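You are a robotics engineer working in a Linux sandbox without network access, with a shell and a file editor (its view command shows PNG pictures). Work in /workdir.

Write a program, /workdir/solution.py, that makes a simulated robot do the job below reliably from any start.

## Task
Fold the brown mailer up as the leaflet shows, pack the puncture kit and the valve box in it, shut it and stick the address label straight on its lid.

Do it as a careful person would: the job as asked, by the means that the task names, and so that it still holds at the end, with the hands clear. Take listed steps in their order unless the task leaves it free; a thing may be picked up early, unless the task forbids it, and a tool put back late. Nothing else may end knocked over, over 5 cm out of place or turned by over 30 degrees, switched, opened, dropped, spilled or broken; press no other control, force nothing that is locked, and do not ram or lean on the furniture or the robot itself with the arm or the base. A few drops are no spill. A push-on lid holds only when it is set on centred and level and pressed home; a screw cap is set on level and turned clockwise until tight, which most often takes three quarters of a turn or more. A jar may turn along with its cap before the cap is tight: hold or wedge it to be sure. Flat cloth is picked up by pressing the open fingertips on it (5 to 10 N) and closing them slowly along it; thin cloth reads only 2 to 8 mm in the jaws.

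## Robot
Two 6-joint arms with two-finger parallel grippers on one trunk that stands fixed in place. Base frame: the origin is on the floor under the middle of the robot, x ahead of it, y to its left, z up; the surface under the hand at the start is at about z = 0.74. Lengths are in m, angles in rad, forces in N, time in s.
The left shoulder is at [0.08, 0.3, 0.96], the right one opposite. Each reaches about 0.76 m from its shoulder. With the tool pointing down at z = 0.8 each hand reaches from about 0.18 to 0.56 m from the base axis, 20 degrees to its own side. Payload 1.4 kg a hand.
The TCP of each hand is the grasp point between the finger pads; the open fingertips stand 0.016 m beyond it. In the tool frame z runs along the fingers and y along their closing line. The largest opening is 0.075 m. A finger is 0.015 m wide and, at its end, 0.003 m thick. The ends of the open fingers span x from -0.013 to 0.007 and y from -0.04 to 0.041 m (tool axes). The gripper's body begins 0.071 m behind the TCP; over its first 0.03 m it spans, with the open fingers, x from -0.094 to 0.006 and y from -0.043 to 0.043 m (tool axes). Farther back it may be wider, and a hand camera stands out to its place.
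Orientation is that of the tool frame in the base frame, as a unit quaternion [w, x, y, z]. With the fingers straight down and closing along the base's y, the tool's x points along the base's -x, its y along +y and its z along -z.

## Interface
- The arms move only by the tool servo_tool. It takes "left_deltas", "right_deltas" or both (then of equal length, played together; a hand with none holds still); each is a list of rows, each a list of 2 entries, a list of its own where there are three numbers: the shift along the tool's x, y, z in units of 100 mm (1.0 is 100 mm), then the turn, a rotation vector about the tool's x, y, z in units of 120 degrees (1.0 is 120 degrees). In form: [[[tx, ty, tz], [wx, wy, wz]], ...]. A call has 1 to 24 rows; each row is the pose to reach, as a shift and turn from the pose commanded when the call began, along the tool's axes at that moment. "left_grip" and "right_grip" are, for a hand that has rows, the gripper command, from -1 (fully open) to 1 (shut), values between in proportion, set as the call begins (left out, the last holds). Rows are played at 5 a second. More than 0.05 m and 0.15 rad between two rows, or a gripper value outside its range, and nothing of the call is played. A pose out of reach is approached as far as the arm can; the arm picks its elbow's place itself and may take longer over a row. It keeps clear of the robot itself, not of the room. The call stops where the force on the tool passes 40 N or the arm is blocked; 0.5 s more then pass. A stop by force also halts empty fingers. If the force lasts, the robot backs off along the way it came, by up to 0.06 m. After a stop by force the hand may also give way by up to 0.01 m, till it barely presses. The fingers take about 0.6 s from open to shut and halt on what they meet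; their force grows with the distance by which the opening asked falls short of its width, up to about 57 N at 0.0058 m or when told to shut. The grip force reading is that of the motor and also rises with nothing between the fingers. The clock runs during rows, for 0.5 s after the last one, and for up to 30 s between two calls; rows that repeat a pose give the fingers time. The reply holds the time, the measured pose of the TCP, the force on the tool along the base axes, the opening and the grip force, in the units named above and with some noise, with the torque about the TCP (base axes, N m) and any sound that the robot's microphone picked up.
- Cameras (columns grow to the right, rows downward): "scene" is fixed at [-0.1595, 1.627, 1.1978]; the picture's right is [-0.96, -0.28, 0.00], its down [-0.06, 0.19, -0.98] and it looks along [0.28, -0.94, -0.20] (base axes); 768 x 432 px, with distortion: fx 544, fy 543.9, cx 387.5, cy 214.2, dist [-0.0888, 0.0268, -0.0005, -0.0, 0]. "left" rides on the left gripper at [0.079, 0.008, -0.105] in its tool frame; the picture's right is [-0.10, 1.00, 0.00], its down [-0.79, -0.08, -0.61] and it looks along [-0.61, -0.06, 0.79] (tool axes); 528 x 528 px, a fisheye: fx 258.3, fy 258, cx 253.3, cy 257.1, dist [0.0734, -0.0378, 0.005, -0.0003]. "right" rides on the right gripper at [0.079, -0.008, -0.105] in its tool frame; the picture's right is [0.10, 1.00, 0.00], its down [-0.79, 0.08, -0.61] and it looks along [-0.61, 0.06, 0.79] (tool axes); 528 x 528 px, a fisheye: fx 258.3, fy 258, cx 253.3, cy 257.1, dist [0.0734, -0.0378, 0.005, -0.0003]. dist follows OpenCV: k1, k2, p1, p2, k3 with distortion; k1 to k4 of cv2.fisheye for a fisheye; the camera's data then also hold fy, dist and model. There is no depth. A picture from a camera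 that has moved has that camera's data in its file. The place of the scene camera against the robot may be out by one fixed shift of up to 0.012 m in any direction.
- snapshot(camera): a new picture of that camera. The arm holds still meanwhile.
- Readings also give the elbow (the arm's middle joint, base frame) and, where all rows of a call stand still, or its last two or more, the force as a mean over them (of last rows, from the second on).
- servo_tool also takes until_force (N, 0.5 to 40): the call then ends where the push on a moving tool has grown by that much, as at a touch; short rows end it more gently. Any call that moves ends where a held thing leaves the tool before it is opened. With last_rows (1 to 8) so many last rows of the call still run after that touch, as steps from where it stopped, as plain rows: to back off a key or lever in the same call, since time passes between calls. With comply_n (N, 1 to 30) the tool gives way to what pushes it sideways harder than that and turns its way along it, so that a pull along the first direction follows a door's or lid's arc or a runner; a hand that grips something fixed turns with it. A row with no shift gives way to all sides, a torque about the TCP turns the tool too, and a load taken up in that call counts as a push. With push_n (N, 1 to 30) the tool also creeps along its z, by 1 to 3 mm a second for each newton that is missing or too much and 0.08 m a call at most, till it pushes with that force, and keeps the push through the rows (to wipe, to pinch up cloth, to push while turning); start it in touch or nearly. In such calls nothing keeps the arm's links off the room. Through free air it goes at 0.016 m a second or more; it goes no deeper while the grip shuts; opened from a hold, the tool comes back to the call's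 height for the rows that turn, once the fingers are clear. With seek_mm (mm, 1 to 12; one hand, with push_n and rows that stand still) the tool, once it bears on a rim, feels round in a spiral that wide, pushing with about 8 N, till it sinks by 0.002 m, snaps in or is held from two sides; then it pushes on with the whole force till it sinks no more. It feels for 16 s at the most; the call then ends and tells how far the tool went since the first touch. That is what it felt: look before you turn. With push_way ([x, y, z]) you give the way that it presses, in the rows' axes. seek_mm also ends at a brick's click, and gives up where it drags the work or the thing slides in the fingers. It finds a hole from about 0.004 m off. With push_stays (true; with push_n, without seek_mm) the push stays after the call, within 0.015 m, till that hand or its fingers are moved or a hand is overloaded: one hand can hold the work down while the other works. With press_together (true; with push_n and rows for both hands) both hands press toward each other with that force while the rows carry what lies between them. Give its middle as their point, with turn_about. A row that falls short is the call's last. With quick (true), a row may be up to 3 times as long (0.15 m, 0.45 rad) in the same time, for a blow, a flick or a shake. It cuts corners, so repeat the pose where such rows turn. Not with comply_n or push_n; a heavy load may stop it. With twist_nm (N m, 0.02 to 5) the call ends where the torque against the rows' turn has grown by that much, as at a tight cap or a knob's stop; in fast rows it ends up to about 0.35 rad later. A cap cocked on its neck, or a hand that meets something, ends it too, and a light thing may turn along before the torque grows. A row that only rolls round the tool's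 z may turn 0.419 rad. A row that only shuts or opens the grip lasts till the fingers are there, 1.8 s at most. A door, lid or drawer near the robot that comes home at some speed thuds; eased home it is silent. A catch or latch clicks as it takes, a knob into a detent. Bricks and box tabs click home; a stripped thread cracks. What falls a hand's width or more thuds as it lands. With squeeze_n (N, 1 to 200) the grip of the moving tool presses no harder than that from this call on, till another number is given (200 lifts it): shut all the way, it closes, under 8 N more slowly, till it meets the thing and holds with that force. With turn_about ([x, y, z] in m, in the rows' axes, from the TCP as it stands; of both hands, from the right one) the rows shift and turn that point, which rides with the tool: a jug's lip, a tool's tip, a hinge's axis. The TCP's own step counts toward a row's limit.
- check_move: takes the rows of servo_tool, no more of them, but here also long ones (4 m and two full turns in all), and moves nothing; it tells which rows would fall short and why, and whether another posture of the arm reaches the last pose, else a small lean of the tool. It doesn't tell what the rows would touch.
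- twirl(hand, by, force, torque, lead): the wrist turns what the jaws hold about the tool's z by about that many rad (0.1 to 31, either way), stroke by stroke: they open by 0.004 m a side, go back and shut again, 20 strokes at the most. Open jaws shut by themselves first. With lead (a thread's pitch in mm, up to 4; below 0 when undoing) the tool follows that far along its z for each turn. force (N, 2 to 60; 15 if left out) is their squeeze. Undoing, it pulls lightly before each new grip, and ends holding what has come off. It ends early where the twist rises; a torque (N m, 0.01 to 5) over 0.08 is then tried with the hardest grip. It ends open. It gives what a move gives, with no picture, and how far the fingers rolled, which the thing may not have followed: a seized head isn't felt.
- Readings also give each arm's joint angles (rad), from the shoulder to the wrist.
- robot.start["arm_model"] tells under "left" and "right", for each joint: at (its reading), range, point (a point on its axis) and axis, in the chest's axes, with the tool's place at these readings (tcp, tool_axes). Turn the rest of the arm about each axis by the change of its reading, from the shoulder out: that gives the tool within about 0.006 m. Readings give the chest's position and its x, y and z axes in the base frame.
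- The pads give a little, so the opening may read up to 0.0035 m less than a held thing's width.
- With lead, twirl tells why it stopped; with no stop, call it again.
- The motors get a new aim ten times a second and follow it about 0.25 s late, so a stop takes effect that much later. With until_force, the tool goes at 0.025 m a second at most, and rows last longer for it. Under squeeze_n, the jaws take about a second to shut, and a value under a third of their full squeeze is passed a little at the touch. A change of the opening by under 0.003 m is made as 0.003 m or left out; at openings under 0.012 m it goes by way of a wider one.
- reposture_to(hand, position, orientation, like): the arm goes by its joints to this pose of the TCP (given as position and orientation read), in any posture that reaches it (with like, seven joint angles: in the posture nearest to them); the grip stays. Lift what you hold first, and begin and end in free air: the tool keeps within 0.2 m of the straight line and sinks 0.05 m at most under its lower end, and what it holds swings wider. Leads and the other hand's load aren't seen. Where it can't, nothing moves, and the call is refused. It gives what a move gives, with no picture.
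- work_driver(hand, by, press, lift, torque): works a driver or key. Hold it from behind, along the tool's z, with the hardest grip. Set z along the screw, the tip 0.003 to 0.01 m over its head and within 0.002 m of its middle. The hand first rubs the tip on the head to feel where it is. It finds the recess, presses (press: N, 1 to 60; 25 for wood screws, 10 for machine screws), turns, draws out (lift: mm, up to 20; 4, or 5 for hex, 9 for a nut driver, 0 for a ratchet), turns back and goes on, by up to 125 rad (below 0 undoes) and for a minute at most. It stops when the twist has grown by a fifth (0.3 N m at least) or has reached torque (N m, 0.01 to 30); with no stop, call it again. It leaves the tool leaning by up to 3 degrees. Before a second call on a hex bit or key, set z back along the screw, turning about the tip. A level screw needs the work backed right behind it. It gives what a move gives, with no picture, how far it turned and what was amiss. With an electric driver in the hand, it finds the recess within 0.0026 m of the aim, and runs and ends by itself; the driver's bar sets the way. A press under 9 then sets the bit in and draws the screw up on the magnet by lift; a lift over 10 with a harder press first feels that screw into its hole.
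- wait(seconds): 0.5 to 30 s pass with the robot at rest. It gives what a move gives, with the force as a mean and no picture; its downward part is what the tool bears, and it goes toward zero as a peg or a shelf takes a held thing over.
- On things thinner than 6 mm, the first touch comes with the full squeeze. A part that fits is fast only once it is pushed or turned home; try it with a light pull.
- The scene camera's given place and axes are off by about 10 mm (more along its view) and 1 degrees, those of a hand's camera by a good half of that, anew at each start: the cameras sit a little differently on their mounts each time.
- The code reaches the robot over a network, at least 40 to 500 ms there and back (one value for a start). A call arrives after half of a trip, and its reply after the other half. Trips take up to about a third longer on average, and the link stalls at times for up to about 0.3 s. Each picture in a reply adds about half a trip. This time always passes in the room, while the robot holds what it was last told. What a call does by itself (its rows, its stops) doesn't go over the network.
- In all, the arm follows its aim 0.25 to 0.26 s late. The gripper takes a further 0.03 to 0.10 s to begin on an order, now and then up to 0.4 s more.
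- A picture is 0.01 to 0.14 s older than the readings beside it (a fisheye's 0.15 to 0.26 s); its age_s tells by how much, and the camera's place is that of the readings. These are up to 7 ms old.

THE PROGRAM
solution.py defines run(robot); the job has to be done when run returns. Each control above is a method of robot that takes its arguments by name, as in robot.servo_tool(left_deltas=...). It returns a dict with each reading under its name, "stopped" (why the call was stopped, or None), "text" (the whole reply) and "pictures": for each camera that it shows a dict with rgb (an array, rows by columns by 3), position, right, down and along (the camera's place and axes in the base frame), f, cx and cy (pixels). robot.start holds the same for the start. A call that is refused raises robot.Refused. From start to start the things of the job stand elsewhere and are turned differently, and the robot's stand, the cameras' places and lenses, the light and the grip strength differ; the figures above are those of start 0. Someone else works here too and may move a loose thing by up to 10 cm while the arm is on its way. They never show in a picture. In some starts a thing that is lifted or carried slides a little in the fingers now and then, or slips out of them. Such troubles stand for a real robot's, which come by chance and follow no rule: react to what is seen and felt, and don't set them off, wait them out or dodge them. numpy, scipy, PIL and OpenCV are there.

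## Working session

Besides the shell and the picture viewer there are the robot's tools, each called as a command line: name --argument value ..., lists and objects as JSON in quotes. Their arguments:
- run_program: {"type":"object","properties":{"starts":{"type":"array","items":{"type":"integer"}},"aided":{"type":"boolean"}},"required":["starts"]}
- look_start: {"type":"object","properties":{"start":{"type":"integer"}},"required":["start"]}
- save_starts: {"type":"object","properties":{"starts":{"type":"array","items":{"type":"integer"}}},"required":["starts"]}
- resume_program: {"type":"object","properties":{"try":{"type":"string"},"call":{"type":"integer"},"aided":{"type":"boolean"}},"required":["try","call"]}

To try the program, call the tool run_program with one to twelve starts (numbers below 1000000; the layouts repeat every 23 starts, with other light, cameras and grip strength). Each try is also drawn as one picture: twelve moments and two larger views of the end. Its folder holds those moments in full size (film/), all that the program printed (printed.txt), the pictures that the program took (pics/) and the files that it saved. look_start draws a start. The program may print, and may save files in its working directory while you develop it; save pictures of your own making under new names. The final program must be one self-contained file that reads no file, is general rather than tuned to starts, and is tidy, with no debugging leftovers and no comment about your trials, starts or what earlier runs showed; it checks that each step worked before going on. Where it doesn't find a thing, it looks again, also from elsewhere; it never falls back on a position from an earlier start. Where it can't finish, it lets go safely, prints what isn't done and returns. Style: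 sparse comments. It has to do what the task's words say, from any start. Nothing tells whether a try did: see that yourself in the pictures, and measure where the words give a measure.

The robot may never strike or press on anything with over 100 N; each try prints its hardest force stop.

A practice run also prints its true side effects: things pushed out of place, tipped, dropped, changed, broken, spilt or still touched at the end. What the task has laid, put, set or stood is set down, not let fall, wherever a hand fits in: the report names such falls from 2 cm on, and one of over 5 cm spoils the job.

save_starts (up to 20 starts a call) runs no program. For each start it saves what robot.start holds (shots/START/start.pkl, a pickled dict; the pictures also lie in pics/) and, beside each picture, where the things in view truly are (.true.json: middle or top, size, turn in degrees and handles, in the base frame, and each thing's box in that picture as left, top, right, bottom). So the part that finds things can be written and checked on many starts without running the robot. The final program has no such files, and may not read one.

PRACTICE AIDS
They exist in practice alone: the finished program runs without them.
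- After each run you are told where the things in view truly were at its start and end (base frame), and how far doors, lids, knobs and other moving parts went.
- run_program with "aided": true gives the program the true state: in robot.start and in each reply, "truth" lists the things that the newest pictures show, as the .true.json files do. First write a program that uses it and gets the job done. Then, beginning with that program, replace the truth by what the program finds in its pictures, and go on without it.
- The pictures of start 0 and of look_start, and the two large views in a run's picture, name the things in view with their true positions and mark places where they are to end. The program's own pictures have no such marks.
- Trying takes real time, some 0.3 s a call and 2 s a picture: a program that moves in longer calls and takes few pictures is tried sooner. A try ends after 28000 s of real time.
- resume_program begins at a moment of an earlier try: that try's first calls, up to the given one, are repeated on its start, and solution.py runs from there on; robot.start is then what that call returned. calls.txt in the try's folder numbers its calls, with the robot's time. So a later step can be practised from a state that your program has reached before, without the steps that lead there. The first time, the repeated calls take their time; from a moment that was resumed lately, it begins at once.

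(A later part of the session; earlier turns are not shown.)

run_program --starts '[0,1,2,4,5,6,7,10,11,12,13,14]' --aided true

```text
start 0: the program ran to its end; ended at 121 s after 49 calls; force stops 0; side effects: none; picture: runs/079_start0/film.png
truly, at the start (base frame, m): brown mailer middle [0.346, 0.094, 0.741], turned -104.0 degrees; puncture kit middle [0.233, 0.359, 0.748], turned 91.0 degrees; brown mailer inside top [0.35, 0.093, 0.743], turned -104.0 degrees; valve box middle [0.433, 0.349, 0.748], turned -11.0 degrees; address label middle [0.428, -0.119, 0.815], turned -107.0 degrees; brown mailer right wall top middle [0.31, -0.044, 0.741], turned to 0.0 degrees (shut 90.0, open 0.0); brown mailer right outer wall middle [0.318, -0.014, 0.741], turned to 0.0 degrees (shut 90.0, open 0.0); brown mailer right front ear middle [0.234, 0.012, 0.741], turned to -0.0 degrees (shut 90.0, open 0.0); brown mailer right inner wall middle [0.303, -0.073, 0.741], turned to 0.0 degrees (shut 90.0, open 0.0); brown mailer left inner wall middle [0.389, 0.26, 0.741], turned to 0.0 degrees (shut 90.0, open 0.0); brown mailer left wall top middle [0.381, 0.231, 0.741], turned to 0.0 degrees (shut 90.0, open 0.0); brown mailer left front ear middle [0.288, 0.219, 0.741], turned to -0.0 degrees (shut 90.0, open 0.0); brown mailer left outer wall middle [0.374, 0.201, 0.741], turned to 0.0 degrees (shut 90.0, open 0.0); brown mailer right back ear middle [0.404, -0.032, 0.741], turned to 0.0 degrees (shut 90.0, open 0.0); brown mailer front wall middle [0.26, 0.116, 0.741], turned to 0.0 degrees (shut 90.0, open 0.0); brown mailer left back ear middle [0.458, 0.175, 0.741], turned to 0.0 degrees (shut 90.0, open 0.0)
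truly, at the end (base frame, m): brown mailer middle [0.344, 0.094, 0.741], turned -104.0 degrees; puncture kit middle [0.233, 0.359, 0.748], turned 91.0 degrees; brown mailer inside top [0.348, 0.093, 0.743], turned -104.0 degrees; valve box middle [0.433, 0.349, 0.748], turned -11.0 degrees; address label middle [0.428, -0.119, 0.815], turned -107.0 degrees; brown mailer left back ear middle [0.456, 0.176, 0.742], turned to 0.0 degrees (shut 90.0, open 0.0); brown mailer left outer wall middle [0.372, 0.201, 0.742], turned to 0.0 degrees (shut 90.0, open 0.0); brown mailer left wall top middle [0.38, 0.231, 0.742], turned to -0.0 degrees (shut 90.0, open 0.0); brown mailer back wall middle [0.43, 0.072, 0.741], turned to -0.0 degrees (shut 90.0, open 0.0); brown mailer left inner wall middle [0.387, 0.261, 0.742], turned to -0.0 degrees (shut 90.0, open 0.0); brown mailer left lid wing middle [0.54, 0.139, 0.742], turned to 0.0 degrees (shut 90.0, open 0.0); brown mailer lid middle [0.515, 0.05, 0.742], turned to 0.0 degrees (shut 90.0, open 0.0); brown mailer left front ear middle [0.286, 0.219, 0.746], turned to 0.0 degrees (shut 90.0, open 0.0); brown mailer front wall middle [0.259, 0.116, 0.746], turned to 9.5 degrees (shut 90.0, open 0.0); brown mailer right back ear middle [0.402, -0.032, 0.742], turned to 0.0 degrees (shut 90.0, open 0.0); brown mailer right outer wall middle [0.316, -0.014, 0.742], turned to 0.0 degrees (shut 90.0, open 0.0)
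truly, parts that move: brown mailer right wall top turns from 90 (shut) to 0 (open) degrees: 0 at the start, 0 to 0 on the way, -0 at the end; brown mailer right outer wall turns from 90 (shut) to 0 (open) degrees: 0 at the start, 0 to 0 on the way, 0 at the end; brown mailer right front ear turns from 90 (shut) to 0 (open) degrees: -0 at the start, -0 to -0 on the way, 0 at the end; brown mailer right inner wall turns from 90 (shut) to 0 (open) degrees: 0 at the start, 0 to 0 on the way, -0 at the end; brown mailer left inner wall turns from 90 (shut) to 0 (open) degrees: 0 at the start, 0 to 0 on the way, -0 at the end; brown mailer left wall top turns from 90 (shut) to 0 (open) degrees: 0 at the start, 0 to 0 on the way, -0 at the end; brown mailer left front ear turns from 90 (shut) to 0 (open) degrees: -0 at the start, -0 to -0 on the way, 0 at the end; brown mailer left outer wall turns from 90 (shut) to 0 (open) degrees: 0 at the start, 0 to 0 on the way, 0 at the end
FAILED GiveUp("the step 'tilt back' doesn't come off")

start 1: the program ran to its end; ended at 1131 s after 426 calls; force stops 0; side effects: none; picture: runs/079_start1/film.png
truly, at the start (base frame, m): brown mailer middle [0.332, -0.006, 0.741], turned -65.0 degrees; puncture kit middle [0.219, 0.388, 0.748], turned 50.0 degrees; brown mailer inside top [0.336, -0.005, 0.743], turned -65.0 degrees; valve box middle [0.376, 0.34, 0.748], turned 1.0 degrees; address label middle [0.356, -0.282, 0.815], turned -78.0 degrees; brown mailer right front ear middle [0.299, -0.141, 0.741], turned to -0.0 degrees (shut 90.0, open 0.0); brown mailer right outer wall middle [0.38, -0.107, 0.741], turned to 0.0 degrees (shut 90.0, open 0.0); brown mailer right wall top middle [0.393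, -0.135, 0.741], turned to 0.0 degrees (shut 90.0, open 0.0); brown mailer front wall middle [0.252, -0.044, 0.741], turned to 0.0 degrees (shut 90.0, open 0.0); brown mailer right inner wall middle [0.406, -0.162, 0.741], turned to 0.0 degrees (shut 90.0, open 0.0); brown mailer right back ear middle [0.458, -0.066, 0.741], turned to 0.0 degrees (shut 90.0, open 0.0); label feeder middle [0.381, -0.276, 0.777], turned -78.0 degrees; brown mailer back wall middle [0.413, 0.032, 0.741], turned to -0.0 degrees (shut 90.0, open 0.0); brown mailer left front ear middle [0.207, 0.053, 0.741], turned to -0.0 degrees (shut 90.0, open 0.0); brown mailer left outer wall middle [0.285, 0.094, 0.741], turned to 0.0 degrees (shut 90.0, open 0.0); brown mailer left inner wall middle [0.259, 0.149, 0.741], turned to 0.0 degrees (shut 90.0, open 0.0)
truly, at the end (base frame, m): brown mailer middle [0.431, 0.038, 0.741], turned -91.0 degrees; puncture kit middle [0.219, 0.388, 0.748], turned 50.0 degrees; brown mailer inside top [0.435, 0.038, 0.743], turned -91.0 degrees; valve box middle [0.366, 0.495, 0.748], turned 29.0 degrees; address label middle [0.356, -0.282, 0.815], turned -78.0 degrees; brown mailer tuck flap middle [0.519, 0.037, 0.938], turned to -0.3 degrees (shut 90.0, open 0.0); brown mailer right lid wing middle [0.507, -0.055, 0.857], turned to 0.0 degrees (shut 90.0, open 0.0); brown mailer lid middle [0.508, 0.037, 0.855], turned to 0.1 degrees (shut 90.0, open 0.0); brown mailer right front ear middle [0.385, -0.044, 0.775], turned to 85.6 degrees (shut 90.0, open 0.0); brown mailer right back ear middle [0.468, -0.043, 0.771], turned to 88.4 degrees (shut 90.0, open 0.0); brown mailer right outer wall middle [0.429, -0.073, 0.742], turned to 0.4 degrees (shut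 90.0, open 0.0); brown mailer right wall top middle [0.429, -0.104, 0.742], turned to 0.4 degrees (shut 90.0, open 0.0); brown mailer right inner wall middle [0.429, -0.134, 0.742], turned to -0.0 degrees (shut 90.0, open 0.0); brown mailer left lid wing middle [0.509, 0.129, 0.857], turned to 0.4 degrees (shut 90.0, open 0.0); brown mailer back wall middle [0.496, 0.037, 0.769], turned to 82.1 degrees (shut 90.0, open 0.0); brown mailer front wall middle [0.36, 0.038, 0.767], turned to 70.8 degrees (shut 90.0, open 0.0)
truly, parts that move: brown mailer right front ear turns from 90 (shut) to 0 (open) degrees: -0 at the start, -8.3 to 151.8 on the way, 85.6 at the end; brown mailer right outer wall turns from 90 (shut) to 0 (open) degrees: 0 at the start, 0 to 2.1 on the way, 0.4 at the end; brown mailer right wall top turns from 90 (shut) to 0 (open) degrees: 0 at the start, 0 to 0.4 on the way, 0.4 at the end; brown mailer front wall turns from 90 (shut) to 0 (open) degrees: 0 at the start, 0 to 138.6 on the way, 70.8 at the end; brown mailer right inner wall turns from 90 (shut) to 0 (open) degrees: 0 at the start, 0 to 0 on the way, -0 at the end; brown mailer right back ear turns from 90 (shut) to 0 (open) degrees: 0 at the start, -66.6 to 151.4 on the way, 88.4 at the end; brown mailer back wall turns from 90 (shut) to 0 (open) degrees: -0 at the start, -0 to 158.6 on the way, 82.1 at the end; brown mailer left front ear turns from 90 (shut) to 0 (open) degrees: -0 at the start, -8.3 to 149.2 on the way, 87 at the end
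trying again: moved valve box
FAILED GiveUp("the step 'roll inner_r' doesn't come off")

start 2: the program ran to its end; ended at 2106 s after 883 calls; force stops 0; side effects: none; picture: runs/079_start2/film.png
truly, at the start (base frame, m): brown mailer middle [0.443, 0.106, 0.741], turned -68.0 degrees; puncture kit middle [0.391, 0.404, 0.748], turned -130.0 degrees; brown mailer inside top [0.446, 0.107, 0.743], turned -68.0 degrees; valve box middle [0.532, 0.401, 0.748], turned -53.0 degrees; address label middle [0.329, -0.149, 0.815], turned -68.0 degrees; brown mailer front wall middle [0.36, 0.073, 0.741], turned to 0.0 degrees (shut 90.0, open 0.0); label feeder middle [0.354, -0.139, 0.777], turned -68.0 degrees; brown mailer right front ear middle [0.401, -0.026, 0.741], turned to -0.0 degrees (shut 90.0, open 0.0); brown mailer left front ear middle [0.321, 0.173, 0.741], turned to -0.0 degrees (shut 90.0, open 0.0); brown mailer right outer wall middle [0.483, 0.003, 0.741], turned to 0.0 degrees (shut 90.0, open 0.0); brown mailer right wall top middle [0.495, -0.026, 0.741], turned to 0.0 degrees (shut 90.0, open 0.0); brown mailer left outer wall middle [0.402, 0.209, 0.741], turned to 0.0 degrees (shut 90.0, open 0.0); brown mailer right inner wall middle [0.506, -0.054, 0.741], turned to 0.0 degrees (shut 90.0, open 0.0); brown mailer left wall top middle [0.39, 0.238, 0.741], turned to 0.0 degrees (shut 90.0, open 0.0); brown mailer left inner wall middle [0.379, 0.266, 0.741], turned to 0.0 degrees (shut 90.0, open 0.0); brown mailer back wall middle [0.525, 0.139, 0.741], turned to -0.0 degrees (shut 90.0, open 0.0)
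truly, at the end (base frame, m): brown mailer inside top [0.425, 0.048, 0.743], turned -121.0 degrees; address label middle [0.415, 0.035, 0.796], turned -121.0 degrees; label feeder middle [0.354, -0.139, 0.777], turned -68.0 degrees; brown mailer left front ear middle [0.433, 0.136, 0.768], turned to 89.5 degrees (shut 90.0, open 0.0); brown mailer left wall top middle [0.463, 0.118, 0.797], turned to 83.5 degrees (shut 90.0, open 0.0); brown mailer front wall middle [0.369, 0.081, 0.769], turned to 89.3 degrees (shut 90.0, open 0.0); brown mailer tuck flap middle [0.372, 0.08, 0.768], turned to 88.5 degrees (shut 90.0, open 0.0); brown mailer left outer wall middle [0.465, 0.121, 0.769], turned to 89.5 degrees (shut 90.0, open 0.0); brown mailer left lid wing middle [0.457, 0.109, 0.774], turned to 97.6 degrees (shut 90.0, open 0.0); brown mailer left inner wall middle [0.461, 0.115, 0.77], turned to 95.7 degrees (shut 90.0, open 0.0); brown mailer lid middle [0.422, 0.049, 0.794], turned to 91.0 degrees (shut 90.0, open 0.0); brown mailer right wall top middle [0.381, -0.019, 0.796], turned to 92.6 degrees (shut 90.0, open 0.0); brown mailer right outer wall middle [0.379, -0.022, 0.769], turned to 89.5 degrees (shut 90.0, open 0.0); brown mailer right inner wall middle [0.383, -0.016, 0.769], turned to 86.6 degrees (shut 90.0, open 0.0); brown mailer right lid wing middle [0.386, -0.01, 0.774], turned to 94.9 degrees (shut 90.0, open 0.0); brown mailer back wall middle [0.474, 0.018, 0.769], turned to 91.1 degrees (shut 90.0, open 0.0)
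truly, parts that move: brown mailer front wall turns from 90 (shut) to 0 (open) degrees: 0 at the start, 0 to 138 on the way, 89.3 at the end; brown mailer right front ear turns from 90 (shut) to 0 (open) degrees: -0 at the start, -7 to 154.2 on the way, 89.5 at the end; brown mailer left front ear turns from 90 (shut) to 0 (open) degrees: -0 at the start, -7 to 151.8 on the way, 89.5 at the end; brown mailer right outer wall turns from 90 (shut) to 0 (open) degrees: 0 at the start, 0 to 90.5 on the way, 89.5 at the end; brown mailer right wall top turns from 90 (shut) to 0 (open) degrees: 0 at the start, 0 to 99.2 on the way, 92.6 at the end; brown mailer left outer wall turns from 90 (shut) to 0 (open) degrees: 0 at the start, 0 to 90.5 on the way, 89.5 at the end; brown mailer right inner wall turns from 90 (shut) to 0 (open) degrees: 0 at the start, 0 to 108 on the way, 86.6 at the end; brown mailer left wall top turns from 90 (shut) to 0 (open) degrees: 0 at the start, 0 to 99.4 on the way, 83.5 at the end
trying again: moved puncture kit
done 32 [] [16.9  1.9  0. ]

start 4: the program ran to its end; ended at 1235 s after 502 calls; force stops 1, the hardest at 40 N; side effects: spares box is still touched; spares box right side is still touched; spares box right inner is still touched; picture: runs/079_start4/film.png
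truly, at the start (base frame, m): brown mailer middle [0.343, 0.023, 0.741], turned -61.0 degrees; puncture kit middle [0.251, 0.323, 0.748], turned 49.0 degrees; brown mailer inside top [0.347, 0.025, 0.743], turned -61.0 degrees; valve box middle [0.397, 0.271, 0.748], turned -140.0 degrees; address label middle [0.462, -0.26, 0.815], turned -76.0 degrees; brown mailer right front ear middle [0.318, -0.113, 0.741], turned to -0.0 degrees (shut 90.0, open 0.0); brown mailer right outer wall middle [0.397, -0.074, 0.741], turned to 0.0 degrees (shut 90.0, open 0.0); brown mailer left back ear middle [0.368, 0.159, 0.741], turned to 0.0 degrees (shut 90.0, open 0.0); brown mailer left inner wall middle [0.26, 0.174, 0.741], turned to 0.0 degrees (shut 90.0, open 0.0); brown mailer right wall top middle [0.412, -0.101, 0.741], turned to 0.0 degrees (shut 90.0, open 0.0); brown mailer left wall top middle [0.275, 0.147, 0.741], turned to 0.0 degrees (shut 90.0, open 0.0); brown mailer front wall middle [0.266, -0.02, 0.741], turned to 0.0 degrees (shut 90.0, open 0.0); brown mailer left outer wall middle [0.29, 0.12, 0.741], turned to 0.0 degrees (shut 90.0, open 0.0); brown mailer right inner wall middle [0.426, -0.128, 0.741], turned to 0.0 degrees (shut 90.0, open 0.0); brown mailer left lid wing middle [0.455, 0.19, 0.741], turned to 0.0 degrees (shut 90.0, open 0.0); brown mailer right back ear middle [0.472, -0.028, 0.741], turned to 0.0 degrees (shut 90.0, open 0.0)
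truly, at the end (base frame, m): brown mailer middle [0.282, -0.045, 0.923], turned 60.0 degrees; puncture kit middle [0.471, 0.46, 0.748], turned 18.0 degrees; brown mailer inside top [0.278, -0.043, 0.925], turned 60.0 degrees; valve box middle [0.369, 0.504, 0.748], turned -151.0 degrees; address label middle [0.462, -0.26, 0.815], turned -76.0 degrees; brown mailer right outer wall middle [0.318, 0.019, 0.972], turned to 89.7 degrees (shut 90.0, open 0.0); brown mailer right inner wall middle [0.314, 0.013, 0.972], turned to 103.1 degrees (shut 90.0, open 0.0); brown mailer right front ear middle [0.346, -0.001, 0.971], turned to 89.6 degrees (shut 90.0, open 0.0); brown mailer right wall top middle [0.312, 0.01, 0.999], turned to 77.2 degrees (shut 90.0, open 0.0); brown mailer right back ear middle [0.285, 0.034, 0.971], turned to 89.5 degrees (shut 90.0, open 0.0); brown mailer front wall middle [0.332, -0.082, 0.951], turned to 89.1 degrees (shut 90.0, open 0.0); brown mailer back wall middle [0.223, -0.02, 0.949], turned to 85.8 degrees (shut 90.0, open 0.0); brown mailer right lid wing middle [0.249, 0.041, 1.059], turned to 0.0 degrees (shut 90.0, open 0.0); brown mailer lid middle [0.205, -0.036, 1.033], turned to 0.7 degrees (shut 90.0, open 0.0); brown mailer left front ear middle [0.27, -0.136, 0.928], turned to 88.9 degrees (shut 90.0, open 0.0); brown mailer left back ear middle [0.207, -0.103, 0.928], turned to 83.7 degrees (shut 90.0, open 0.0)
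truly, parts that move: brown mailer right front ear turns from 90 (shut) to 0 (open) degrees: -0 at the start, -9.5 to 154.9 on the way, 89.6 at the end; brown mailer right outer wall turns from 90 (shut) to 0 (open) degrees: 0 at the start, 0 to 90.5 on the way, 89.7 at the end; brown mailer left back ear turns from 90 (shut) to 0 (open) degrees: 0 at the start, -39.6 to 145.2 on the way, 83.7 at the end; brown mailer left inner wall turns from 90 (shut) to 0 (open) degrees: 0 at the start, 0 to 0 on the way, -0 at the end; brown mailer right wall top turns from 90 (shut) to 0 (open) degrees: 0 at the start, 0 to 98.2 on the way, 77.2 at the end; brown mailer left wall top turns from 90 (shut) to 0 (open) degrees: 0 at the start, 0 to 0.1 on the way, 0.1 at the end; brown mailer front wall turns from 90 (shut) to 0 (open) degrees: 0 at the start, 0 to 139.2 on the way, 89.1 at the end; brown mailer left outer wall turns from 90 (shut) to 0 (open) degrees: 0 at the start, 0 to 1.3 on the way, 0.2 at the end
trying again: snag stopped in row 4 (right hand): the force on the tool passed its limit at 40 N (the readings are from after the stop); the commanded pose is now the measured one
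FAILED GiveUp("the step 'ear front_ear_l' doesn't come off")

start 5: the program ran to its end; ended at 2278 s after 913 calls; force stops 0; side effects: none; picture: runs/079_start5/film.png
truly, at the start (base frame, m): brown mailer middle [0.301, 0.09, 0.741], turned -167.0 degrees; puncture kit middle [0.268, 0.28, 0.748], turned 99.0 degrees; brown mailer inside top [0.302, 0.086, 0.743], turned -167.0 degrees; valve box middle [0.468, 0.365, 0.748], turned 43.0 degrees; address label middle [0.409, -0.286, 0.815], turned -63.0 degrees; brown mailer right back ear middle [0.217, -0.02, 0.741], turned to 0.0 degrees (shut 90.0, open 0.0); brown mailer front wall middle [0.281, 0.177, 0.741], turned to 0.0 degrees (shut 90.0, open 0.0); brown mailer back wall middle [0.321, 0.003, 0.741], turned to -0.0 degrees (shut 90.0, open 0.0); brown mailer left front ear middle [0.386, 0.2, 0.741], turned to -0.0 degrees (shut 90.0, open 0.0); brown mailer right lid wing middle [0.252, -0.104, 0.741], turned to 0.0 degrees (shut 90.0, open 0.0); brown mailer lid middle [0.341, -0.082, 0.741], turned to -0.0 degrees (shut 90.0, open 0.0); brown mailer right outer wall middle [0.193, 0.065, 0.741], turned to 0.0 degrees (shut 90.0, open 0.0); brown mailer left outer wall middle [0.409, 0.116, 0.741], turned to 0.0 degrees (shut 90.0, open 0.0); brown mailer right wall top middle [0.163, 0.058, 0.741], turned to -0.0 degrees (shut 90.0, open 0.0); brown mailer left wall top middle [0.439, 0.123, 0.741], turned to 0.0 degrees (shut 90.0, open 0.0); brown mailer right inner wall middle [0.133, 0.051, 0.741], turned to -0.0 degrees (shut 90.0, open 0.0)
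truly, at the end (base frame, m): address label middle [0.378, -0.009, 0.796], turned -76.0 degrees; label feeder middle [0.432, -0.274, 0.777], turned -63.0 degrees; brown mailer left wall top middle [0.352, 0.086, 0.797], turned to 88.0 degrees (shut 90.0, open 0.0); brown mailer left outer wall middle [0.351, 0.089, 0.769], turned to 89.5 degrees (shut 90.0, open 0.0); brown mailer left inner wall middle [0.353, 0.082, 0.77], turned to 91.3 degrees (shut 90.0, open 0.0); brown mailer left lid wing middle [0.354, 0.075, 0.774], turned to 97.7 degrees (shut 90.0, open 0.0); brown mailer right wall top middle [0.392, -0.069, 0.796], turned to 92.6 degrees (shut 90.0, open 0.0); brown mailer right outer wall middle [0.393, -0.073, 0.769], turned to 89.5 degrees (shut 90.0, open 0.0); brown mailer right lid wing middle [0.389, -0.061, 0.774], turned to 90.3 degrees (shut 90.0, open 0.0); brown mailer right inner wall middle [0.391, -0.066, 0.769], turned to 86.6 degrees (shut 90.0, open 0.0); brown mailer lid middle [0.372, 0.008, 0.794], turned to 91.1 degrees (shut 90.0, open 0.0); brown mailer front wall middle [0.312, -0.007, 0.769], turned to 89.3 degrees (shut 90.0, open 0.0); brown mailer tuck flap middle [0.315, -0.006, 0.768], turned to 88.5 degrees (shut 90.0, open 0.0); brown mailer back wall middle [0.431, 0.024, 0.769], turned to 91.1 degrees (shut 90.0, open 0.0); mailer leaflet middle [0.671, -0.291, 0.873], turned -89.0 degrees
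truly, parts that move: brown mailer right back ear turns from 90 (shut) to 0 (open) degrees: 0 at the start, -27.6 to 149 on the way, 89.5 at the end; brown mailer front wall turns from 90 (shut) to 0 (open) degrees: 0 at the start, 0 to 136.8 on the way, 89.3 at the end; brown mailer back wall turns from 90 (shut) to 0 (open) degrees: -0 at the start, -0 to 147.5 on the way, 91.1 at the end; brown mailer left front ear turns from 90 (shut) to 0 (open) degrees: -0 at the start, -4.5 to 153.4 on the way, 89.5 at the end; brown mailer right lid wing turns from 90 (shut) to 0 (open) degrees: 0 at the start, -0.3 to 151.8 on the way, 90.3 at the end; brown mailer lid turns from 90 (shut) to 0 (open) degrees: -0 at the start, -2 to 91.5 on the way, 91.1 at the end; brown mailer right outer wall turns from 90 (shut) to 0 (open) degrees: 0 at the start, 0 to 90.5 on the way, 89.5 at the end; brown mailer left outer wall turns from 90 (shut) to 0 (open) degrees: 0 at the start, 0 to 90.5 on the way, 89.5 at the end
trying again: snag out of reach
done 34 [] [19.3  1.4 -0. ]

start 6: the program ran to its end; ended at 2004 s after 873 calls; force stops 0; side effects: none; picture: runs/079_start6/film.png
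truly, at the start (base frame, m): brown mailer middle [0.34, 0.121, 0.741], turned -109.0 degrees; puncture kit middle [0.359, 0.399, 0.748], turned -168.0 degrees; brown mailer inside top [0.344, 0.12, 0.743], turned -109.0 degrees; valve box middle [0.493, 0.376, 0.748], turned 126.0 degrees; address label middle [0.512, -0.208, 0.815], turned -69.0 degrees; brown mailer right outer wall middle [0.304, 0.016, 0.741], turned to 0.0 degrees (shut 90.0, open 0.0); brown mailer right wall top middle [0.294, -0.013, 0.741], turned to 0.0 degrees (shut 90.0, open 0.0); brown mailer right front ear middle [0.223, 0.048, 0.741], turned to -0.0 degrees (shut 90.0, open 0.0); brown mailer right inner wall middle [0.285, -0.042, 0.741], turned to 0.0 degrees (shut 90.0, open 0.0); brown mailer left front ear middle [0.292, 0.251, 0.741], turned to -0.0 degrees (shut 90.0, open 0.0); brown mailer right back ear middle [0.389, -0.009, 0.741], turned to 0.0 degrees (shut 90.0, open 0.0); brown mailer front wall middle [0.256, 0.15, 0.741], turned to 0.0 degrees (shut 90.0, open 0.0); brown mailer left wall top middle [0.386, 0.255, 0.741], turned to 0.0 degrees (shut 90.0, open 0.0); brown mailer left outer wall middle [0.376, 0.226, 0.741], turned to 0.0 degrees (shut 90.0, open 0.0); brown mailer left inner wall middle [0.396, 0.284, 0.741], turned to 0.0 degrees (shut 90.0, open 0.0); brown mailer back wall middle [0.425, 0.092, 0.741], turned to -0.0 degrees (shut 90.0, open 0.0)
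truly, at the end (base frame, m): brown mailer inside top [0.376, 0.01, 0.743], turned -100.0 degrees; address label middle [0.366, -0.007, 0.796], turned -99.0 degrees; brown mailer left wall top middle [0.386, 0.09, 0.796], turned to 91.1 degrees (shut 90.0, open 0.0); brown mailer left front ear middle [0.352, 0.096, 0.768], turned to 89.5 degrees (shut 90.0, open 0.0); brown mailer left outer wall middle [0.387, 0.093, 0.769], turned to 89.5 degrees (shut 90.0, open 0.0); brown mailer left inner wall middle [0.385, 0.086, 0.769], turned to 88.2 degrees (shut 90.0, open 0.0); brown mailer left lid wing middle [0.384, 0.079, 0.774], turned to 99.6 degrees (shut 90.0, open 0.0); brown mailer right wall top middle [0.359, -0.068, 0.796], turned to 92.6 degrees (shut 90.0, open 0.0); brown mailer right front ear middle [0.325, -0.062, 0.768], turned to 89.5 degrees (shut 90.0, open 0.0); brown mailer right outer wall middle [0.358, -0.071, 0.769], turned to 89.5 degrees (shut 90.0, open 0.0); brown mailer right inner wall middle [0.36, -0.064, 0.769], turned to 86.7 degrees (shut 90.0, open 0.0); brown mailer right lid wing middle [0.36, -0.059, 0.774], turned to 91.7 degrees (shut 90.0, open 0.0); brown mailer front wall middle [0.312, 0.021, 0.769], turned to 89.3 degrees (shut 90.0, open 0.0); brown mailer tuck flap middle [0.315, 0.021, 0.768], turned to 88.4 degrees (shut 90.0, open 0.0); label feeder middle [0.536, -0.198, 0.777], turned -69.0 degrees; brown mailer lid middle [0.373, 0.011, 0.794], turned to 91.1 degrees (shut 90.0, open 0.0)
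truly, parts that move: brown mailer right outer wall turns from 90 (shut) to 0 (open) degrees: 0 at the start, 0 to 90.5 on the way, 89.5 at the end; brown mailer right wall top turns from 90 (shut) to 0 (open) degrees: 0 at the start, -0.4 to 98.7 on the way, 92.6 at the end; brown mailer right front ear turns from 90 (shut) to 0 (open) degrees: -0 at the start, -6.7 to 152.7 on the way, 89.5 at the end; brown mailer right inner wall turns from 90 (shut) to 0 (open) degrees: 0 at the start, -0.2 to 109.8 on the way, 86.7 at the end; brown mailer left front ear turns from 90 (shut) to 0 (open) degrees: -0 at the start, -6.7 to 155 on the way, 89.5 at the end; brown mailer right back ear turns from 90 (shut) to 0 (open) degrees: 0 at the start, -37.3 to 150.2 on the way, 89.5 at the end; brown mailer front wall turns from 90 (shut) to 0 (open) degrees: 0 at the start, 0 to 137.9 on the way, 89.3 at the end; brown mailer left wall top turns from 90 (shut) to 0 (open) degrees: 0 at the start, 0 to 98.4 on the way, 91.1 at the end
done 32 [] [18. -2. -0.]

start 7: the program ran to its end; ended at 2596 s after 989 calls; force stops 0; side effects: none; picture: runs/079_start7/film.png
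truly, at the start (base frame, m): brown mailer middle [0.558, 0.012, 0.741], turned 84.0 degrees; puncture kit middle [0.36, 0.245, 0.748], turned 126.0 degrees; brown mailer inside top [0.554, 0.013, 0.743], turned 84.0 degrees; valve box middle [0.373, 0.358, 0.748], turned 16.0 degrees; address label middle [0.298, -0.217, 0.815], turned -65.0 degrees; brown mailer right lid wing middle [0.39, 0.121, 0.741], turned to 0.0 degrees (shut 90.0, open 0.0); brown mailer right back ear middle [0.482, 0.127, 0.741], turned to 0.0 degrees (shut 90.0, open 0.0); brown mailer tuck flap middle [0.3, 0.038, 0.741], turned to -0.0 degrees (shut 90.0, open 0.0); label feeder middle [0.321, -0.206, 0.777], turned -65.0 degrees; brown mailer left lid wing middle [0.372, -0.062, 0.741], turned to 0.0 degrees (shut 90.0, open 0.0); brown mailer lid middle [0.383, 0.029, 0.741], turned to -0.0 degrees (shut 90.0, open 0.0); brown mailer right inner wall middle [0.575, 0.184, 0.741], turned to 0.0 degrees (shut 90.0, open 0.0); brown mailer right wall top middle [0.572, 0.153, 0.741], turned to 0.0 degrees (shut 90.0, open 0.0); brown mailer right outer wall middle [0.569, 0.123, 0.741], turned to 0.0 degrees (shut 90.0, open 0.0); brown mailer back wall middle [0.47, 0.021, 0.741], turned to -0.0 degrees (shut 90.0, open 0.0); brown mailer left back ear middle [0.461, -0.086, 0.741], turned to 0.0 degrees (shut 90.0, open 0.0)
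truly, at the end (base frame, m): address label middle [0.389, 0.003, 0.796], turned -76.0 degrees; label feeder middle [0.321, -0.206, 0.777], turned -65.0 degrees; brown mailer left wall top middle [0.36, 0.099, 0.797], turned to 86.6 degrees (shut 90.0, open 0.0); brown mailer left outer wall middle [0.359, 0.102, 0.769], turned to 89.5 degrees (shut 90.0, open 0.0); brown mailer left inner wall middle [0.361, 0.095, 0.77], turned to 92.6 degrees (shut 90.0, open 0.0); brown mailer left lid wing middle [0.362, 0.089, 0.774], turned to 95.2 degrees (shut 90.0, open 0.0); brown mailer right wall top middle [0.4, -0.057, 0.796], turned to 92.6 degrees (shut 90.0, open 0.0); brown mailer right outer wall middle [0.4, -0.06, 0.769], turned to 89.5 degrees (shut 90.0, open 0.0); brown mailer right inner wall middle [0.399, -0.053, 0.769], turned to 86.6 degrees (shut 90.0, open 0.0); brown mailer right lid wing middle [0.397, -0.048, 0.774], turned to 92.0 degrees (shut 90.0, open 0.0); brown mailer lid middle [0.38, 0.021, 0.794], turned to 91.2 degrees (shut 90.0, open 0.0); brown mailer front wall middle [0.32, 0.006, 0.769], turned to 89.4 degrees (shut 90.0, open 0.0); brown mailer back wall middle [0.439, 0.036, 0.769], turned to 91.0 degrees (shut 90.0, open 0.0)
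truly, parts that move: brown mailer right lid wing turns from 90 (shut) to 0 (open) degrees: 0 at the start, 0 to 154.7 on the way, 92 at the end; brown mailer right back ear turns from 90 (shut) to 0 (open) degrees: 0 at the start, -34 to 152.3 on the way, 89.5 at the end; brown mailer tuck flap turns from 90 (shut) to 0 (open) degrees: -0 at the start, -3.9 to 135.4 on the way, 88.3 at the end; brown mailer left lid wing turns from 90 (shut) to 0 (open) degrees: 0 at the start, -1.8 to 160.7 on the way, 95.2 at the end; brown mailer lid turns from 90 (shut) to 0 (open) degrees: -0 at the start, -8.5 to 91.5 on the way, 91.2 at the end; brown mailer right inner wall turns from 90 (shut) to 0 (open) degrees: 0 at the start, 0 to 108.3 on the way, 86.6 at the end; brown mailer right wall top turns from 90 (shut) to 0 (open) degrees: 0 at the start, 0 to 98.7 on the way, 92.6 at the end; brown mailer right outer wall turns from 90 (shut) to 0 (open) degrees: 0 at the start, 0 to 90.5 on the way, 89.5 at the end
done 37 [] [19.4  4.8 -0. ]

start 10: the program ran to its end; ended at 1915 s after 817 calls; force stops 0; side effects: none; picture: runs/079_start10/film.png
truly, at the start (base frame, m): brown mailer middle [0.295, -0.01, 0.741], turned -76.0 degrees; puncture kit middle [0.27, 0.328, 0.748], turned -108.0 degrees; brown mailer inside top [0.299, -0.009, 0.743], turned -76.0 degrees; valve box middle [0.441, 0.347, 0.748], turned 3.0 degrees; address label middle [0.356, -0.334, 0.815], turned -101.0 degrees; brown mailer right outer wall middle [0.321, -0.118, 0.741], turned to 0.0 degrees (shut 90.0, open 0.0); brown mailer right wall top middle [0.329, -0.148, 0.741], turned to 0.0 degrees (shut 90.0, open 0.0); brown mailer left back ear middle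 [0.355, 0.115, 0.741], turned to 0.0 degrees (shut 90.0, open 0.0); brown mailer right back ear middle [0.406, -0.093, 0.741], turned to 0.0 degrees (shut 90.0, open 0.0); brown mailer left inner wall middle [0.254, 0.157, 0.741], turned to 0.0 degrees (shut 90.0, open 0.0); brown mailer right inner wall middle [0.336, -0.178, 0.741], turned to 0.0 degrees (shut 90.0, open 0.0); brown mailer right front ear middle [0.235, -0.135, 0.741], turned to -0.0 degrees (shut 90.0, open 0.0); brown mailer left wall top middle [0.261, 0.127, 0.741], turned to 0.0 degrees (shut 90.0, open 0.0); brown mailer back wall middle [0.381, 0.011, 0.741], turned to -0.0 degrees (shut 90.0, open 0.0); brown mailer front wall middle [0.209, -0.032, 0.741], turned to 0.0 degrees (shut 90.0, open 0.0); brown mailer left outer wall middle [0.268, 0.097, 0.741], turned to 0.0 degrees (shut 90.0, open 0.0)
truly, at the end (base frame, m): brown mailer inside top [0.403, 0.035, 0.743], turned -120.0 degrees; address label middle [0.39, 0.021, 0.796], turned -121.0 degrees; label feeder middle [0.382, -0.34, 0.777], turned -101.0 degrees; brown mailer left front ear middle [0.409, 0.124, 0.768], turned to 89.5 degrees (shut 90.0, open 0.0); brown mailer left wall top middle [0.439, 0.107, 0.797], turned to 86.1 degrees (shut 90.0, open 0.0); brown mailer front wall middle [0.345, 0.068, 0.769], turned to 89.4 degrees (shut 90.0, open 0.0); brown mailer tuck flap middle [0.348, 0.066, 0.768], turned to 88.0 degrees (shut 90.0, open 0.0); brown mailer left outer wall middle [0.441, 0.11, 0.769], turned to 89.5 degrees (shut 90.0, open 0.0); brown mailer left lid wing middle [0.434, 0.098, 0.774], turned to 94.4 degrees (shut 90.0, open 0.0); brown mailer left inner wall middle [0.437, 0.103, 0.77],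 turned to 93.2 degrees (shut 90.0, open 0.0); brown mailer right wall top middle [0.359, -0.033, 0.796], turned to 92.6 degrees (shut 90.0, open 0.0); brown mailer lid middle [0.4, 0.037, 0.794], turned to 91.5 degrees (shut 90.0, open 0.0); brown mailer right outer wall middle [0.358, -0.036, 0.769], turned to 89.5 degrees (shut 90.0, open 0.0); brown mailer right inner wall middle [0.361, -0.029, 0.769], turned to 86.7 degrees (shut 90.0, open 0.0); brown mailer right lid wing middle [0.363, -0.026, 0.774], turned to 88.9 degrees (shut 90.0, open 0.0); brown mailer right front ear middle [0.329, -0.015, 0.768], turned to 89.5 degrees (shut 90.0, open 0.0)
truly, parts that move: brown mailer right outer wall turns from 90 (shut) to 0 (open) degrees: 0 at the start, 0 to 90.5 on the way, 89.5 at the end; brown mailer right wall top turns from 90 (shut) to 0 (open) degrees: 0 at the start, -1 to 98.2 on the way, 92.6 at the end; brown mailer left back ear turns from 90 (shut) to 0 (open) degrees: 0 at the start, -38.2 to 146.4 on the way, 89.5 at the end; brown mailer right back ear turns from 90 (shut) to 0 (open) degrees: 0 at the start, -38.2 to 149.4 on the way, 89.5 at the end; brown mailer left inner wall turns from 90 (shut) to 0 (open) degrees: 0 at the start, 0 to 101.5 on the way, 93.2 at the end; brown mailer right inner wall turns from 90 (shut) to 0 (open) degrees: 0 at the start, -0.7 to 109.6 on the way, 86.7 at the end; brown mailer right front ear turns from 90 (shut) to 0 (open) degrees: -0 at the start, -6.5 to 153.5 on the way, 89.5 at the end; brown mailer left wall top turns from 90 (shut) to 0 (open) degrees: 0 at the start, 0 to 98.3 on the way, 86.1 at the end
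done 30 [] [17.4  1.7 -0. ]

start 11: the program ran to its end; ended at 1976 s after 855 calls; force stops 1, the hardest at 40 N; side effects: none; picture: runs/079_start11/film.png
truly, at the start (base frame, m): brown mailer middle [0.424, 0.072, 0.741], turned -54.0 degrees; puncture kit middle [0.521, 0.362, 0.748], turned -148.0 degrees; brown mailer inside top [0.427, 0.074, 0.743], turned -54.0 degrees; valve box middle [0.385, 0.418, 0.748], turned -23.0 degrees; address label middle [0.335, -0.277, 0.815], turned -100.0 degrees; brown mailer front wall middle [0.352, 0.02, 0.741], turned to 0.0 degrees (shut 90.0, open 0.0); brown mailer right front ear middle [0.416, -0.066, 0.741], turned to -0.0 degrees (shut 90.0, open 0.0); brown mailer left front ear middle [0.29, 0.107, 0.741], turned to -0.0 degrees (shut 90.0, open 0.0); brown mailer left inner wall middle [0.323, 0.211, 0.741], turned to 0.0 degrees (shut 90.0, open 0.0); brown mailer left wall top middle [0.34, 0.187, 0.741], turned to 0.0 degrees (shut 90.0, open 0.0); brown mailer left outer wall middle [0.359, 0.162, 0.741], turned to 0.0 degrees (shut 90.0, open 0.0); brown mailer right outer wall middle [0.489, -0.018, 0.741], turned to 0.0 degrees (shut 90.0, open 0.0); label feeder middle [0.361, -0.282, 0.777], turned -100.0 degrees; brown mailer left back ear middle [0.432, 0.21, 0.741], turned to 0.0 degrees (shut 90.0, open 0.0); brown mailer right wall top middle [0.507, -0.043, 0.741], turned to 0.0 degrees (shut 90.0, open 0.0); brown mailer right inner wall middle [0.525, -0.068, 0.741], turned to 0.0 degrees (shut 90.0, open 0.0)
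truly, at the end (base frame, m): brown mailer middle [0.394, 0.024, 0.741], turned -120.0 degrees; brown mailer inside top [0.397, 0.022, 0.743], turned -120.0 degrees; address label middle [0.385, 0.01, 0.796], turned -120.0 degrees; label feeder middle [0.361, -0.282, 0.777], turned -100.0 degrees; brown mailer left front ear middle [0.404, 0.11, 0.768], turned to 89.5 degrees (shut 90.0, open 0.0); brown mailer left wall top middle [0.434, 0.093, 0.797], turned to 86.5 degrees (shut 90.0, open 0.0); brown mailer left outer wall middle [0.435, 0.096, 0.769], turned to 89.5 degrees (shut 90.0, open 0.0); brown mailer front wall middle [0.34, 0.055, 0.769], turned to 89.4 degrees (shut 90.0, open 0.0); brown mailer left inner wall middle [0.432, 0.09, 0.77], turned to 92.7 degrees (shut 90.0, open 0.0); brown mailer right wall top middle [0.353, -0.046, 0.796], turned to 92.6 degrees (shut 90.0, open 0.0); brown mailer left lid wing middle [0.428, 0.083, 0.774], turned to 99.4 degrees (shut 90.0, open 0.0); brown mailer tuck flap middle [0.343, 0.053, 0.768], turned to 88.0 degrees (shut 90.0, open 0.0); brown mailer right outer wall middle [0.352, -0.049, 0.769], turned to 89.5 degrees (shut 90.0, open 0.0); brown mailer right inner wall middle [0.355, -0.042, 0.769], turned to 86.7 degrees (shut 90.0, open 0.0); brown mailer right lid wing middle [0.359, -0.037, 0.774], turned to 96.7 degrees (shut 90.0, open 0.0); brown mailer lid middle [0.394, 0.023, 0.794], turned to 91.5 degrees (shut 90.0, open 0.0)
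truly, parts that move: brown mailer front wall turns from 90 (shut) to 0 (open) degrees: 0 at the start, 0 to 141.4 on the way, 89.4 at the end; brown mailer right front ear turns from 90 (shut) to 0 (open) degrees: -0 at the start, -14 to 155 on the way, 89.5 at the end; brown mailer left front ear turns from 90 (shut) to 0 (open) degrees: -0 at the start, -14 to 158 on the way, 89.5 at the end; brown mailer left inner wall turns from 90 (shut) to 0 (open) degrees: 0 at the start, 0 to 107.9 on the way, 92.7 at the end; brown mailer left wall top turns from 90 (shut) to 0 (open) degrees: 0 at the start, 0 to 99.3 on the way, 86.5 at the end; brown mailer left outer wall turns from 90 (shut) to 0 (open) degrees: 0 at the start, 0 to 90.5 on the way, 89.5 at the end; brown mailer right outer wall turns from 90 (shut) to 0 (open) degrees: 0 at the start, 0 to 90.5 on the way, 89.5 at the end; brown mailer left back ear turns from 90 (shut) to 0 (open) degrees: 0 at the start, -71.3 to 151 on the way, 89.5 at the end
trying again: snag stopped in row 5 (right hand): the force on the tool passed its limit at 40 N (the readings are from after the stop); the commanded pose is now the measured one
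done 30 [] [14.6 -0.7 -0. ]

start 12: the program ran to its end; ended at 2347 s after 900 calls; force stops 0; side effects: none; picture: runs/079_start12/film.png
truly, at the start (base frame, m): brown mailer middle [0.483, -0.093, 0.741], turned 126.0 degrees; puncture kit middle [0.377, 0.338, 0.748], turned -10.0 degrees; brown mailer inside top [0.479, -0.095, 0.743], turned 126.0 degrees; valve box middle [0.422, 0.185, 0.748], turned 121.0 degrees; address label middle [0.369, -0.426, 0.815], turned -92.0 degrees; brown mailer right inner wall middle [0.381, 0.046, 0.741], turned to 0.0 degrees (shut 90.0, open 0.0); brown mailer lid middle [0.34, -0.197, 0.741], turned to -0.0 degrees (shut 90.0, open 0.0); brown mailer right wall top middle [0.399, 0.022, 0.741], turned to 0.0 degrees (shut 90.0, open 0.0); brown mailer tuck flap middle [0.272, -0.246, 0.741], turned to -0.0 degrees (shut 90.0, open 0.0); brown mailer left lid wing middle [0.393, -0.272, 0.741], turned to 0.0 degrees (shut 90.0, open 0.0); brown mailer right lid wing middle [0.284, -0.124, 0.741], turned to 0.0 degrees (shut 90.0, open 0.0); brown mailer back wall middle [0.411, -0.146, 0.741], turned to -0.0 degrees (shut 90.0, open 0.0); brown mailer right outer wall middle [0.417, -0.003, 0.741], turned to 0.0 degrees (shut 90.0, open 0.0); brown mailer right back ear middle [0.349, -0.058, 0.741], turned to 0.0 degrees (shut 90.0, open 0.0); brown mailer left back ear middle [0.475, -0.231, 0.741], turned to 0.0 degrees (shut 90.0, open 0.0); brown mailer right front ear middle [0.49, 0.045, 0.741], turned to -0.0 degrees (shut 90.0, open 0.0)
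truly, at the end (base frame, m): brown mailer middle [0.369, 0.03, 0.741], turned -75.0 degrees; brown mailer inside top [0.373, 0.031, 0.743], turned -75.0 degrees; address label middle [0.377, 0.014, 0.796], turned -75.0 degrees; label feeder middle [0.395, -0.427, 0.777], turned -92.0 degrees; brown mailer left wall top middle [0.349, 0.107, 0.797], turned to 85.3 degrees (shut 90.0, open 0.0); brown mailer left outer wall middle [0.348, 0.11, 0.769], turned to 89.5 degrees (shut 90.0, open 0.0); brown mailer left inner wall middle [0.35, 0.103, 0.77], turned to 94.0 degrees (shut 90.0, open 0.0); brown mailer left lid wing middle [0.351, 0.098, 0.774], turned to 93.0 degrees (shut 90.0, open 0.0); brown mailer lid middle [0.37, 0.03, 0.794], turned to 91.1 degrees (shut 90.0, open 0.0); brown mailer right wall top middle [0.39, -0.048, 0.797], turned to 84.9 degrees (shut 90.0, open 0.0); brown mailer front wall middle [0.31, 0.014, 0.769], turned to 89.4 degrees (shut 90.0, open 0.0); brown mailer tuck flap middle [0.313, 0.014, 0.768], turned to 88.4 degrees (shut 90.0, open 0.0); brown mailer back wall middle [0.428, 0.046, 0.769], turned to 91.1 degrees (shut 90.0, open 0.0); brown mailer right outer wall middle [0.391, -0.051, 0.769], turned to 89.5 degrees (shut 90.0, open 0.0); brown mailer right inner wall middle [0.389, -0.044, 0.77], turned to 94.3 degrees (shut 90.0, open 0.0)
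truly, parts that move: brown mailer right inner wall turns from 90 (shut) to 0 (open) degrees: 0 at the start, 0 to 106.9 on the way, 94.3 at the end; brown mailer lid turns from 90 (shut) to 0 (open) degrees: -0 at the start, -3.2 to 91.5 on the way, 91.1 at the end; brown mailer right wall top turns from 90 (shut) to 0 (open) degrees: 0 at the start, 0 to 98.1 on the way, 84.9 at the end; brown mailer tuck flap turns from 90 (shut) to 0 (open) degrees: -0 at the start, -5 to 135.5 on the way, 88.4 at the end; brown mailer left lid wing turns from 90 (shut) to 0 (open) degrees: 0 at the start, -0.2 to 156.1 on the way, 93 at the end; brown mailer right lid wing turns from 90 (shut) to 0 (open) degrees: 0 at the start, 0 to 155.4 on the way, 92.7 at the end; brown mailer back wall turns from 90 (shut) to 0 (open) degrees: -0 at the start, -0 to 148.6 on the way, 91.1 at the end; brown mailer right outer wall turns from 90 (shut) to 0 (open) degrees: 0 at the start, 0 to 90.5 on the way, 89.5 at the end
done 32 [] [16.1  4.  -0. ]

start 13: the program ran to its end; ended at 1230 s after 535 calls; force stops 0; side effects: none; picture: runs/079_start13/film.png
truly, at the start (base frame, m): brown mailer middle [0.39, -0.017, 0.741], turned -42.0 degrees; puncture kit middle [0.247, 0.293, 0.748], turned 168.0 degrees; brown mailer inside top [0.393, -0.014, 0.743], turned -42.0 degrees; valve box middle [0.396, 0.38, 0.748], turned 95.0 degrees; address label middle [0.316, -0.325, 0.815], turned -114.0 degrees; brown mailer front wall middle [0.331, -0.083, 0.741], turned to 0.0 degrees (shut 90.0, open 0.0); brown mailer right front ear middle [0.412, -0.154, 0.741], turned to -0.0 degrees (shut 90.0, open 0.0); brown mailer left front ear middle [0.252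, -0.012, 0.741], turned to -0.0 degrees (shut 90.0, open 0.0); brown mailer left back ear middle [0.368, 0.12, 0.741], turned to 0.0 degrees (shut 90.0, open 0.0); brown mailer left lid wing middle [0.44, 0.177, 0.741], turned to 0.0 degrees (shut 90.0, open 0.0); brown mailer left inner wall middle [0.261, 0.097, 0.741], turned to 0.0 degrees (shut 90.0, open 0.0); brown mailer right outer wall middle [0.473, -0.091, 0.741], turned to 0.0 degrees (shut 90.0, open 0.0); brown mailer left wall top middle [0.284, 0.077, 0.741], turned to 0.0 degrees (shut 90.0, open 0.0); brown mailer left outer wall middle [0.307, 0.057, 0.741], turned to 0.0 degrees (shut 90.0, open 0.0); brown mailer right wall top middle [0.496, -0.111, 0.741], turned to 0.0 degrees (shut 90.0, open 0.0); label feeder middle [0.34, -0.335, 0.777], turned -114.0 degrees
truly, at the end (base frame, m): brown mailer middle [0.426, 0.009, 0.741], turned -90.0 degrees; puncture kit middle [0.247, 0.293, 0.748], turned 168.0 degrees; brown mailer inside top [0.43, 0.009, 0.743], turned -90.0 degrees; valve box middle [0.398, 0.49, 0.748], turned 28.0 degrees; address label middle [0.316, -0.325, 0.815], turned -114.0 degrees; brown mailer front wall middle [0.365, 0.009, 0.769], turned to 90.2 degrees (shut 90.0, open 0.0); brown mailer left wall top middle [0.426, 0.089, 0.797], turned to 81.3 degrees (shut 90.0, open 0.0); brown mailer tuck flap middle [0.488, 0.009, 0.94], turned to -0.0 degrees (shut 90.0, open 0.0); brown mailer lid middle [0.488, 0.009, 0.856], turned to 0.5 degrees (shut 90.0, open 0.0); brown mailer left lid wing middle [0.487, 0.101, 0.858], turned to 1.2 degrees (shut 90.0, open 0.0); brown mailer left inner wall middle [0.426, 0.085, 0.77], turned to 97.8 degrees (shut 90.0, open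 0.0); brown mailer left outer wall middle [0.426, 0.093, 0.769], turned to 89.6 degrees (shut 90.0, open 0.0); brown mailer right wall top middle [0.426, -0.071, 0.796], turned to 92.7 degrees (shut 90.0, open 0.0); brown mailer right inner wall middle [0.426, -0.067, 0.769], turned to 86.5 degrees (shut 90.0, open 0.0); brown mailer right lid wing middle [0.488, -0.083, 0.858], turned to 0.0 degrees (shut 90.0, open 0.0); brown mailer right outer wall middle [0.426, -0.074, 0.769], turned to 89.5 degrees (shut 90.0, open 0.0)
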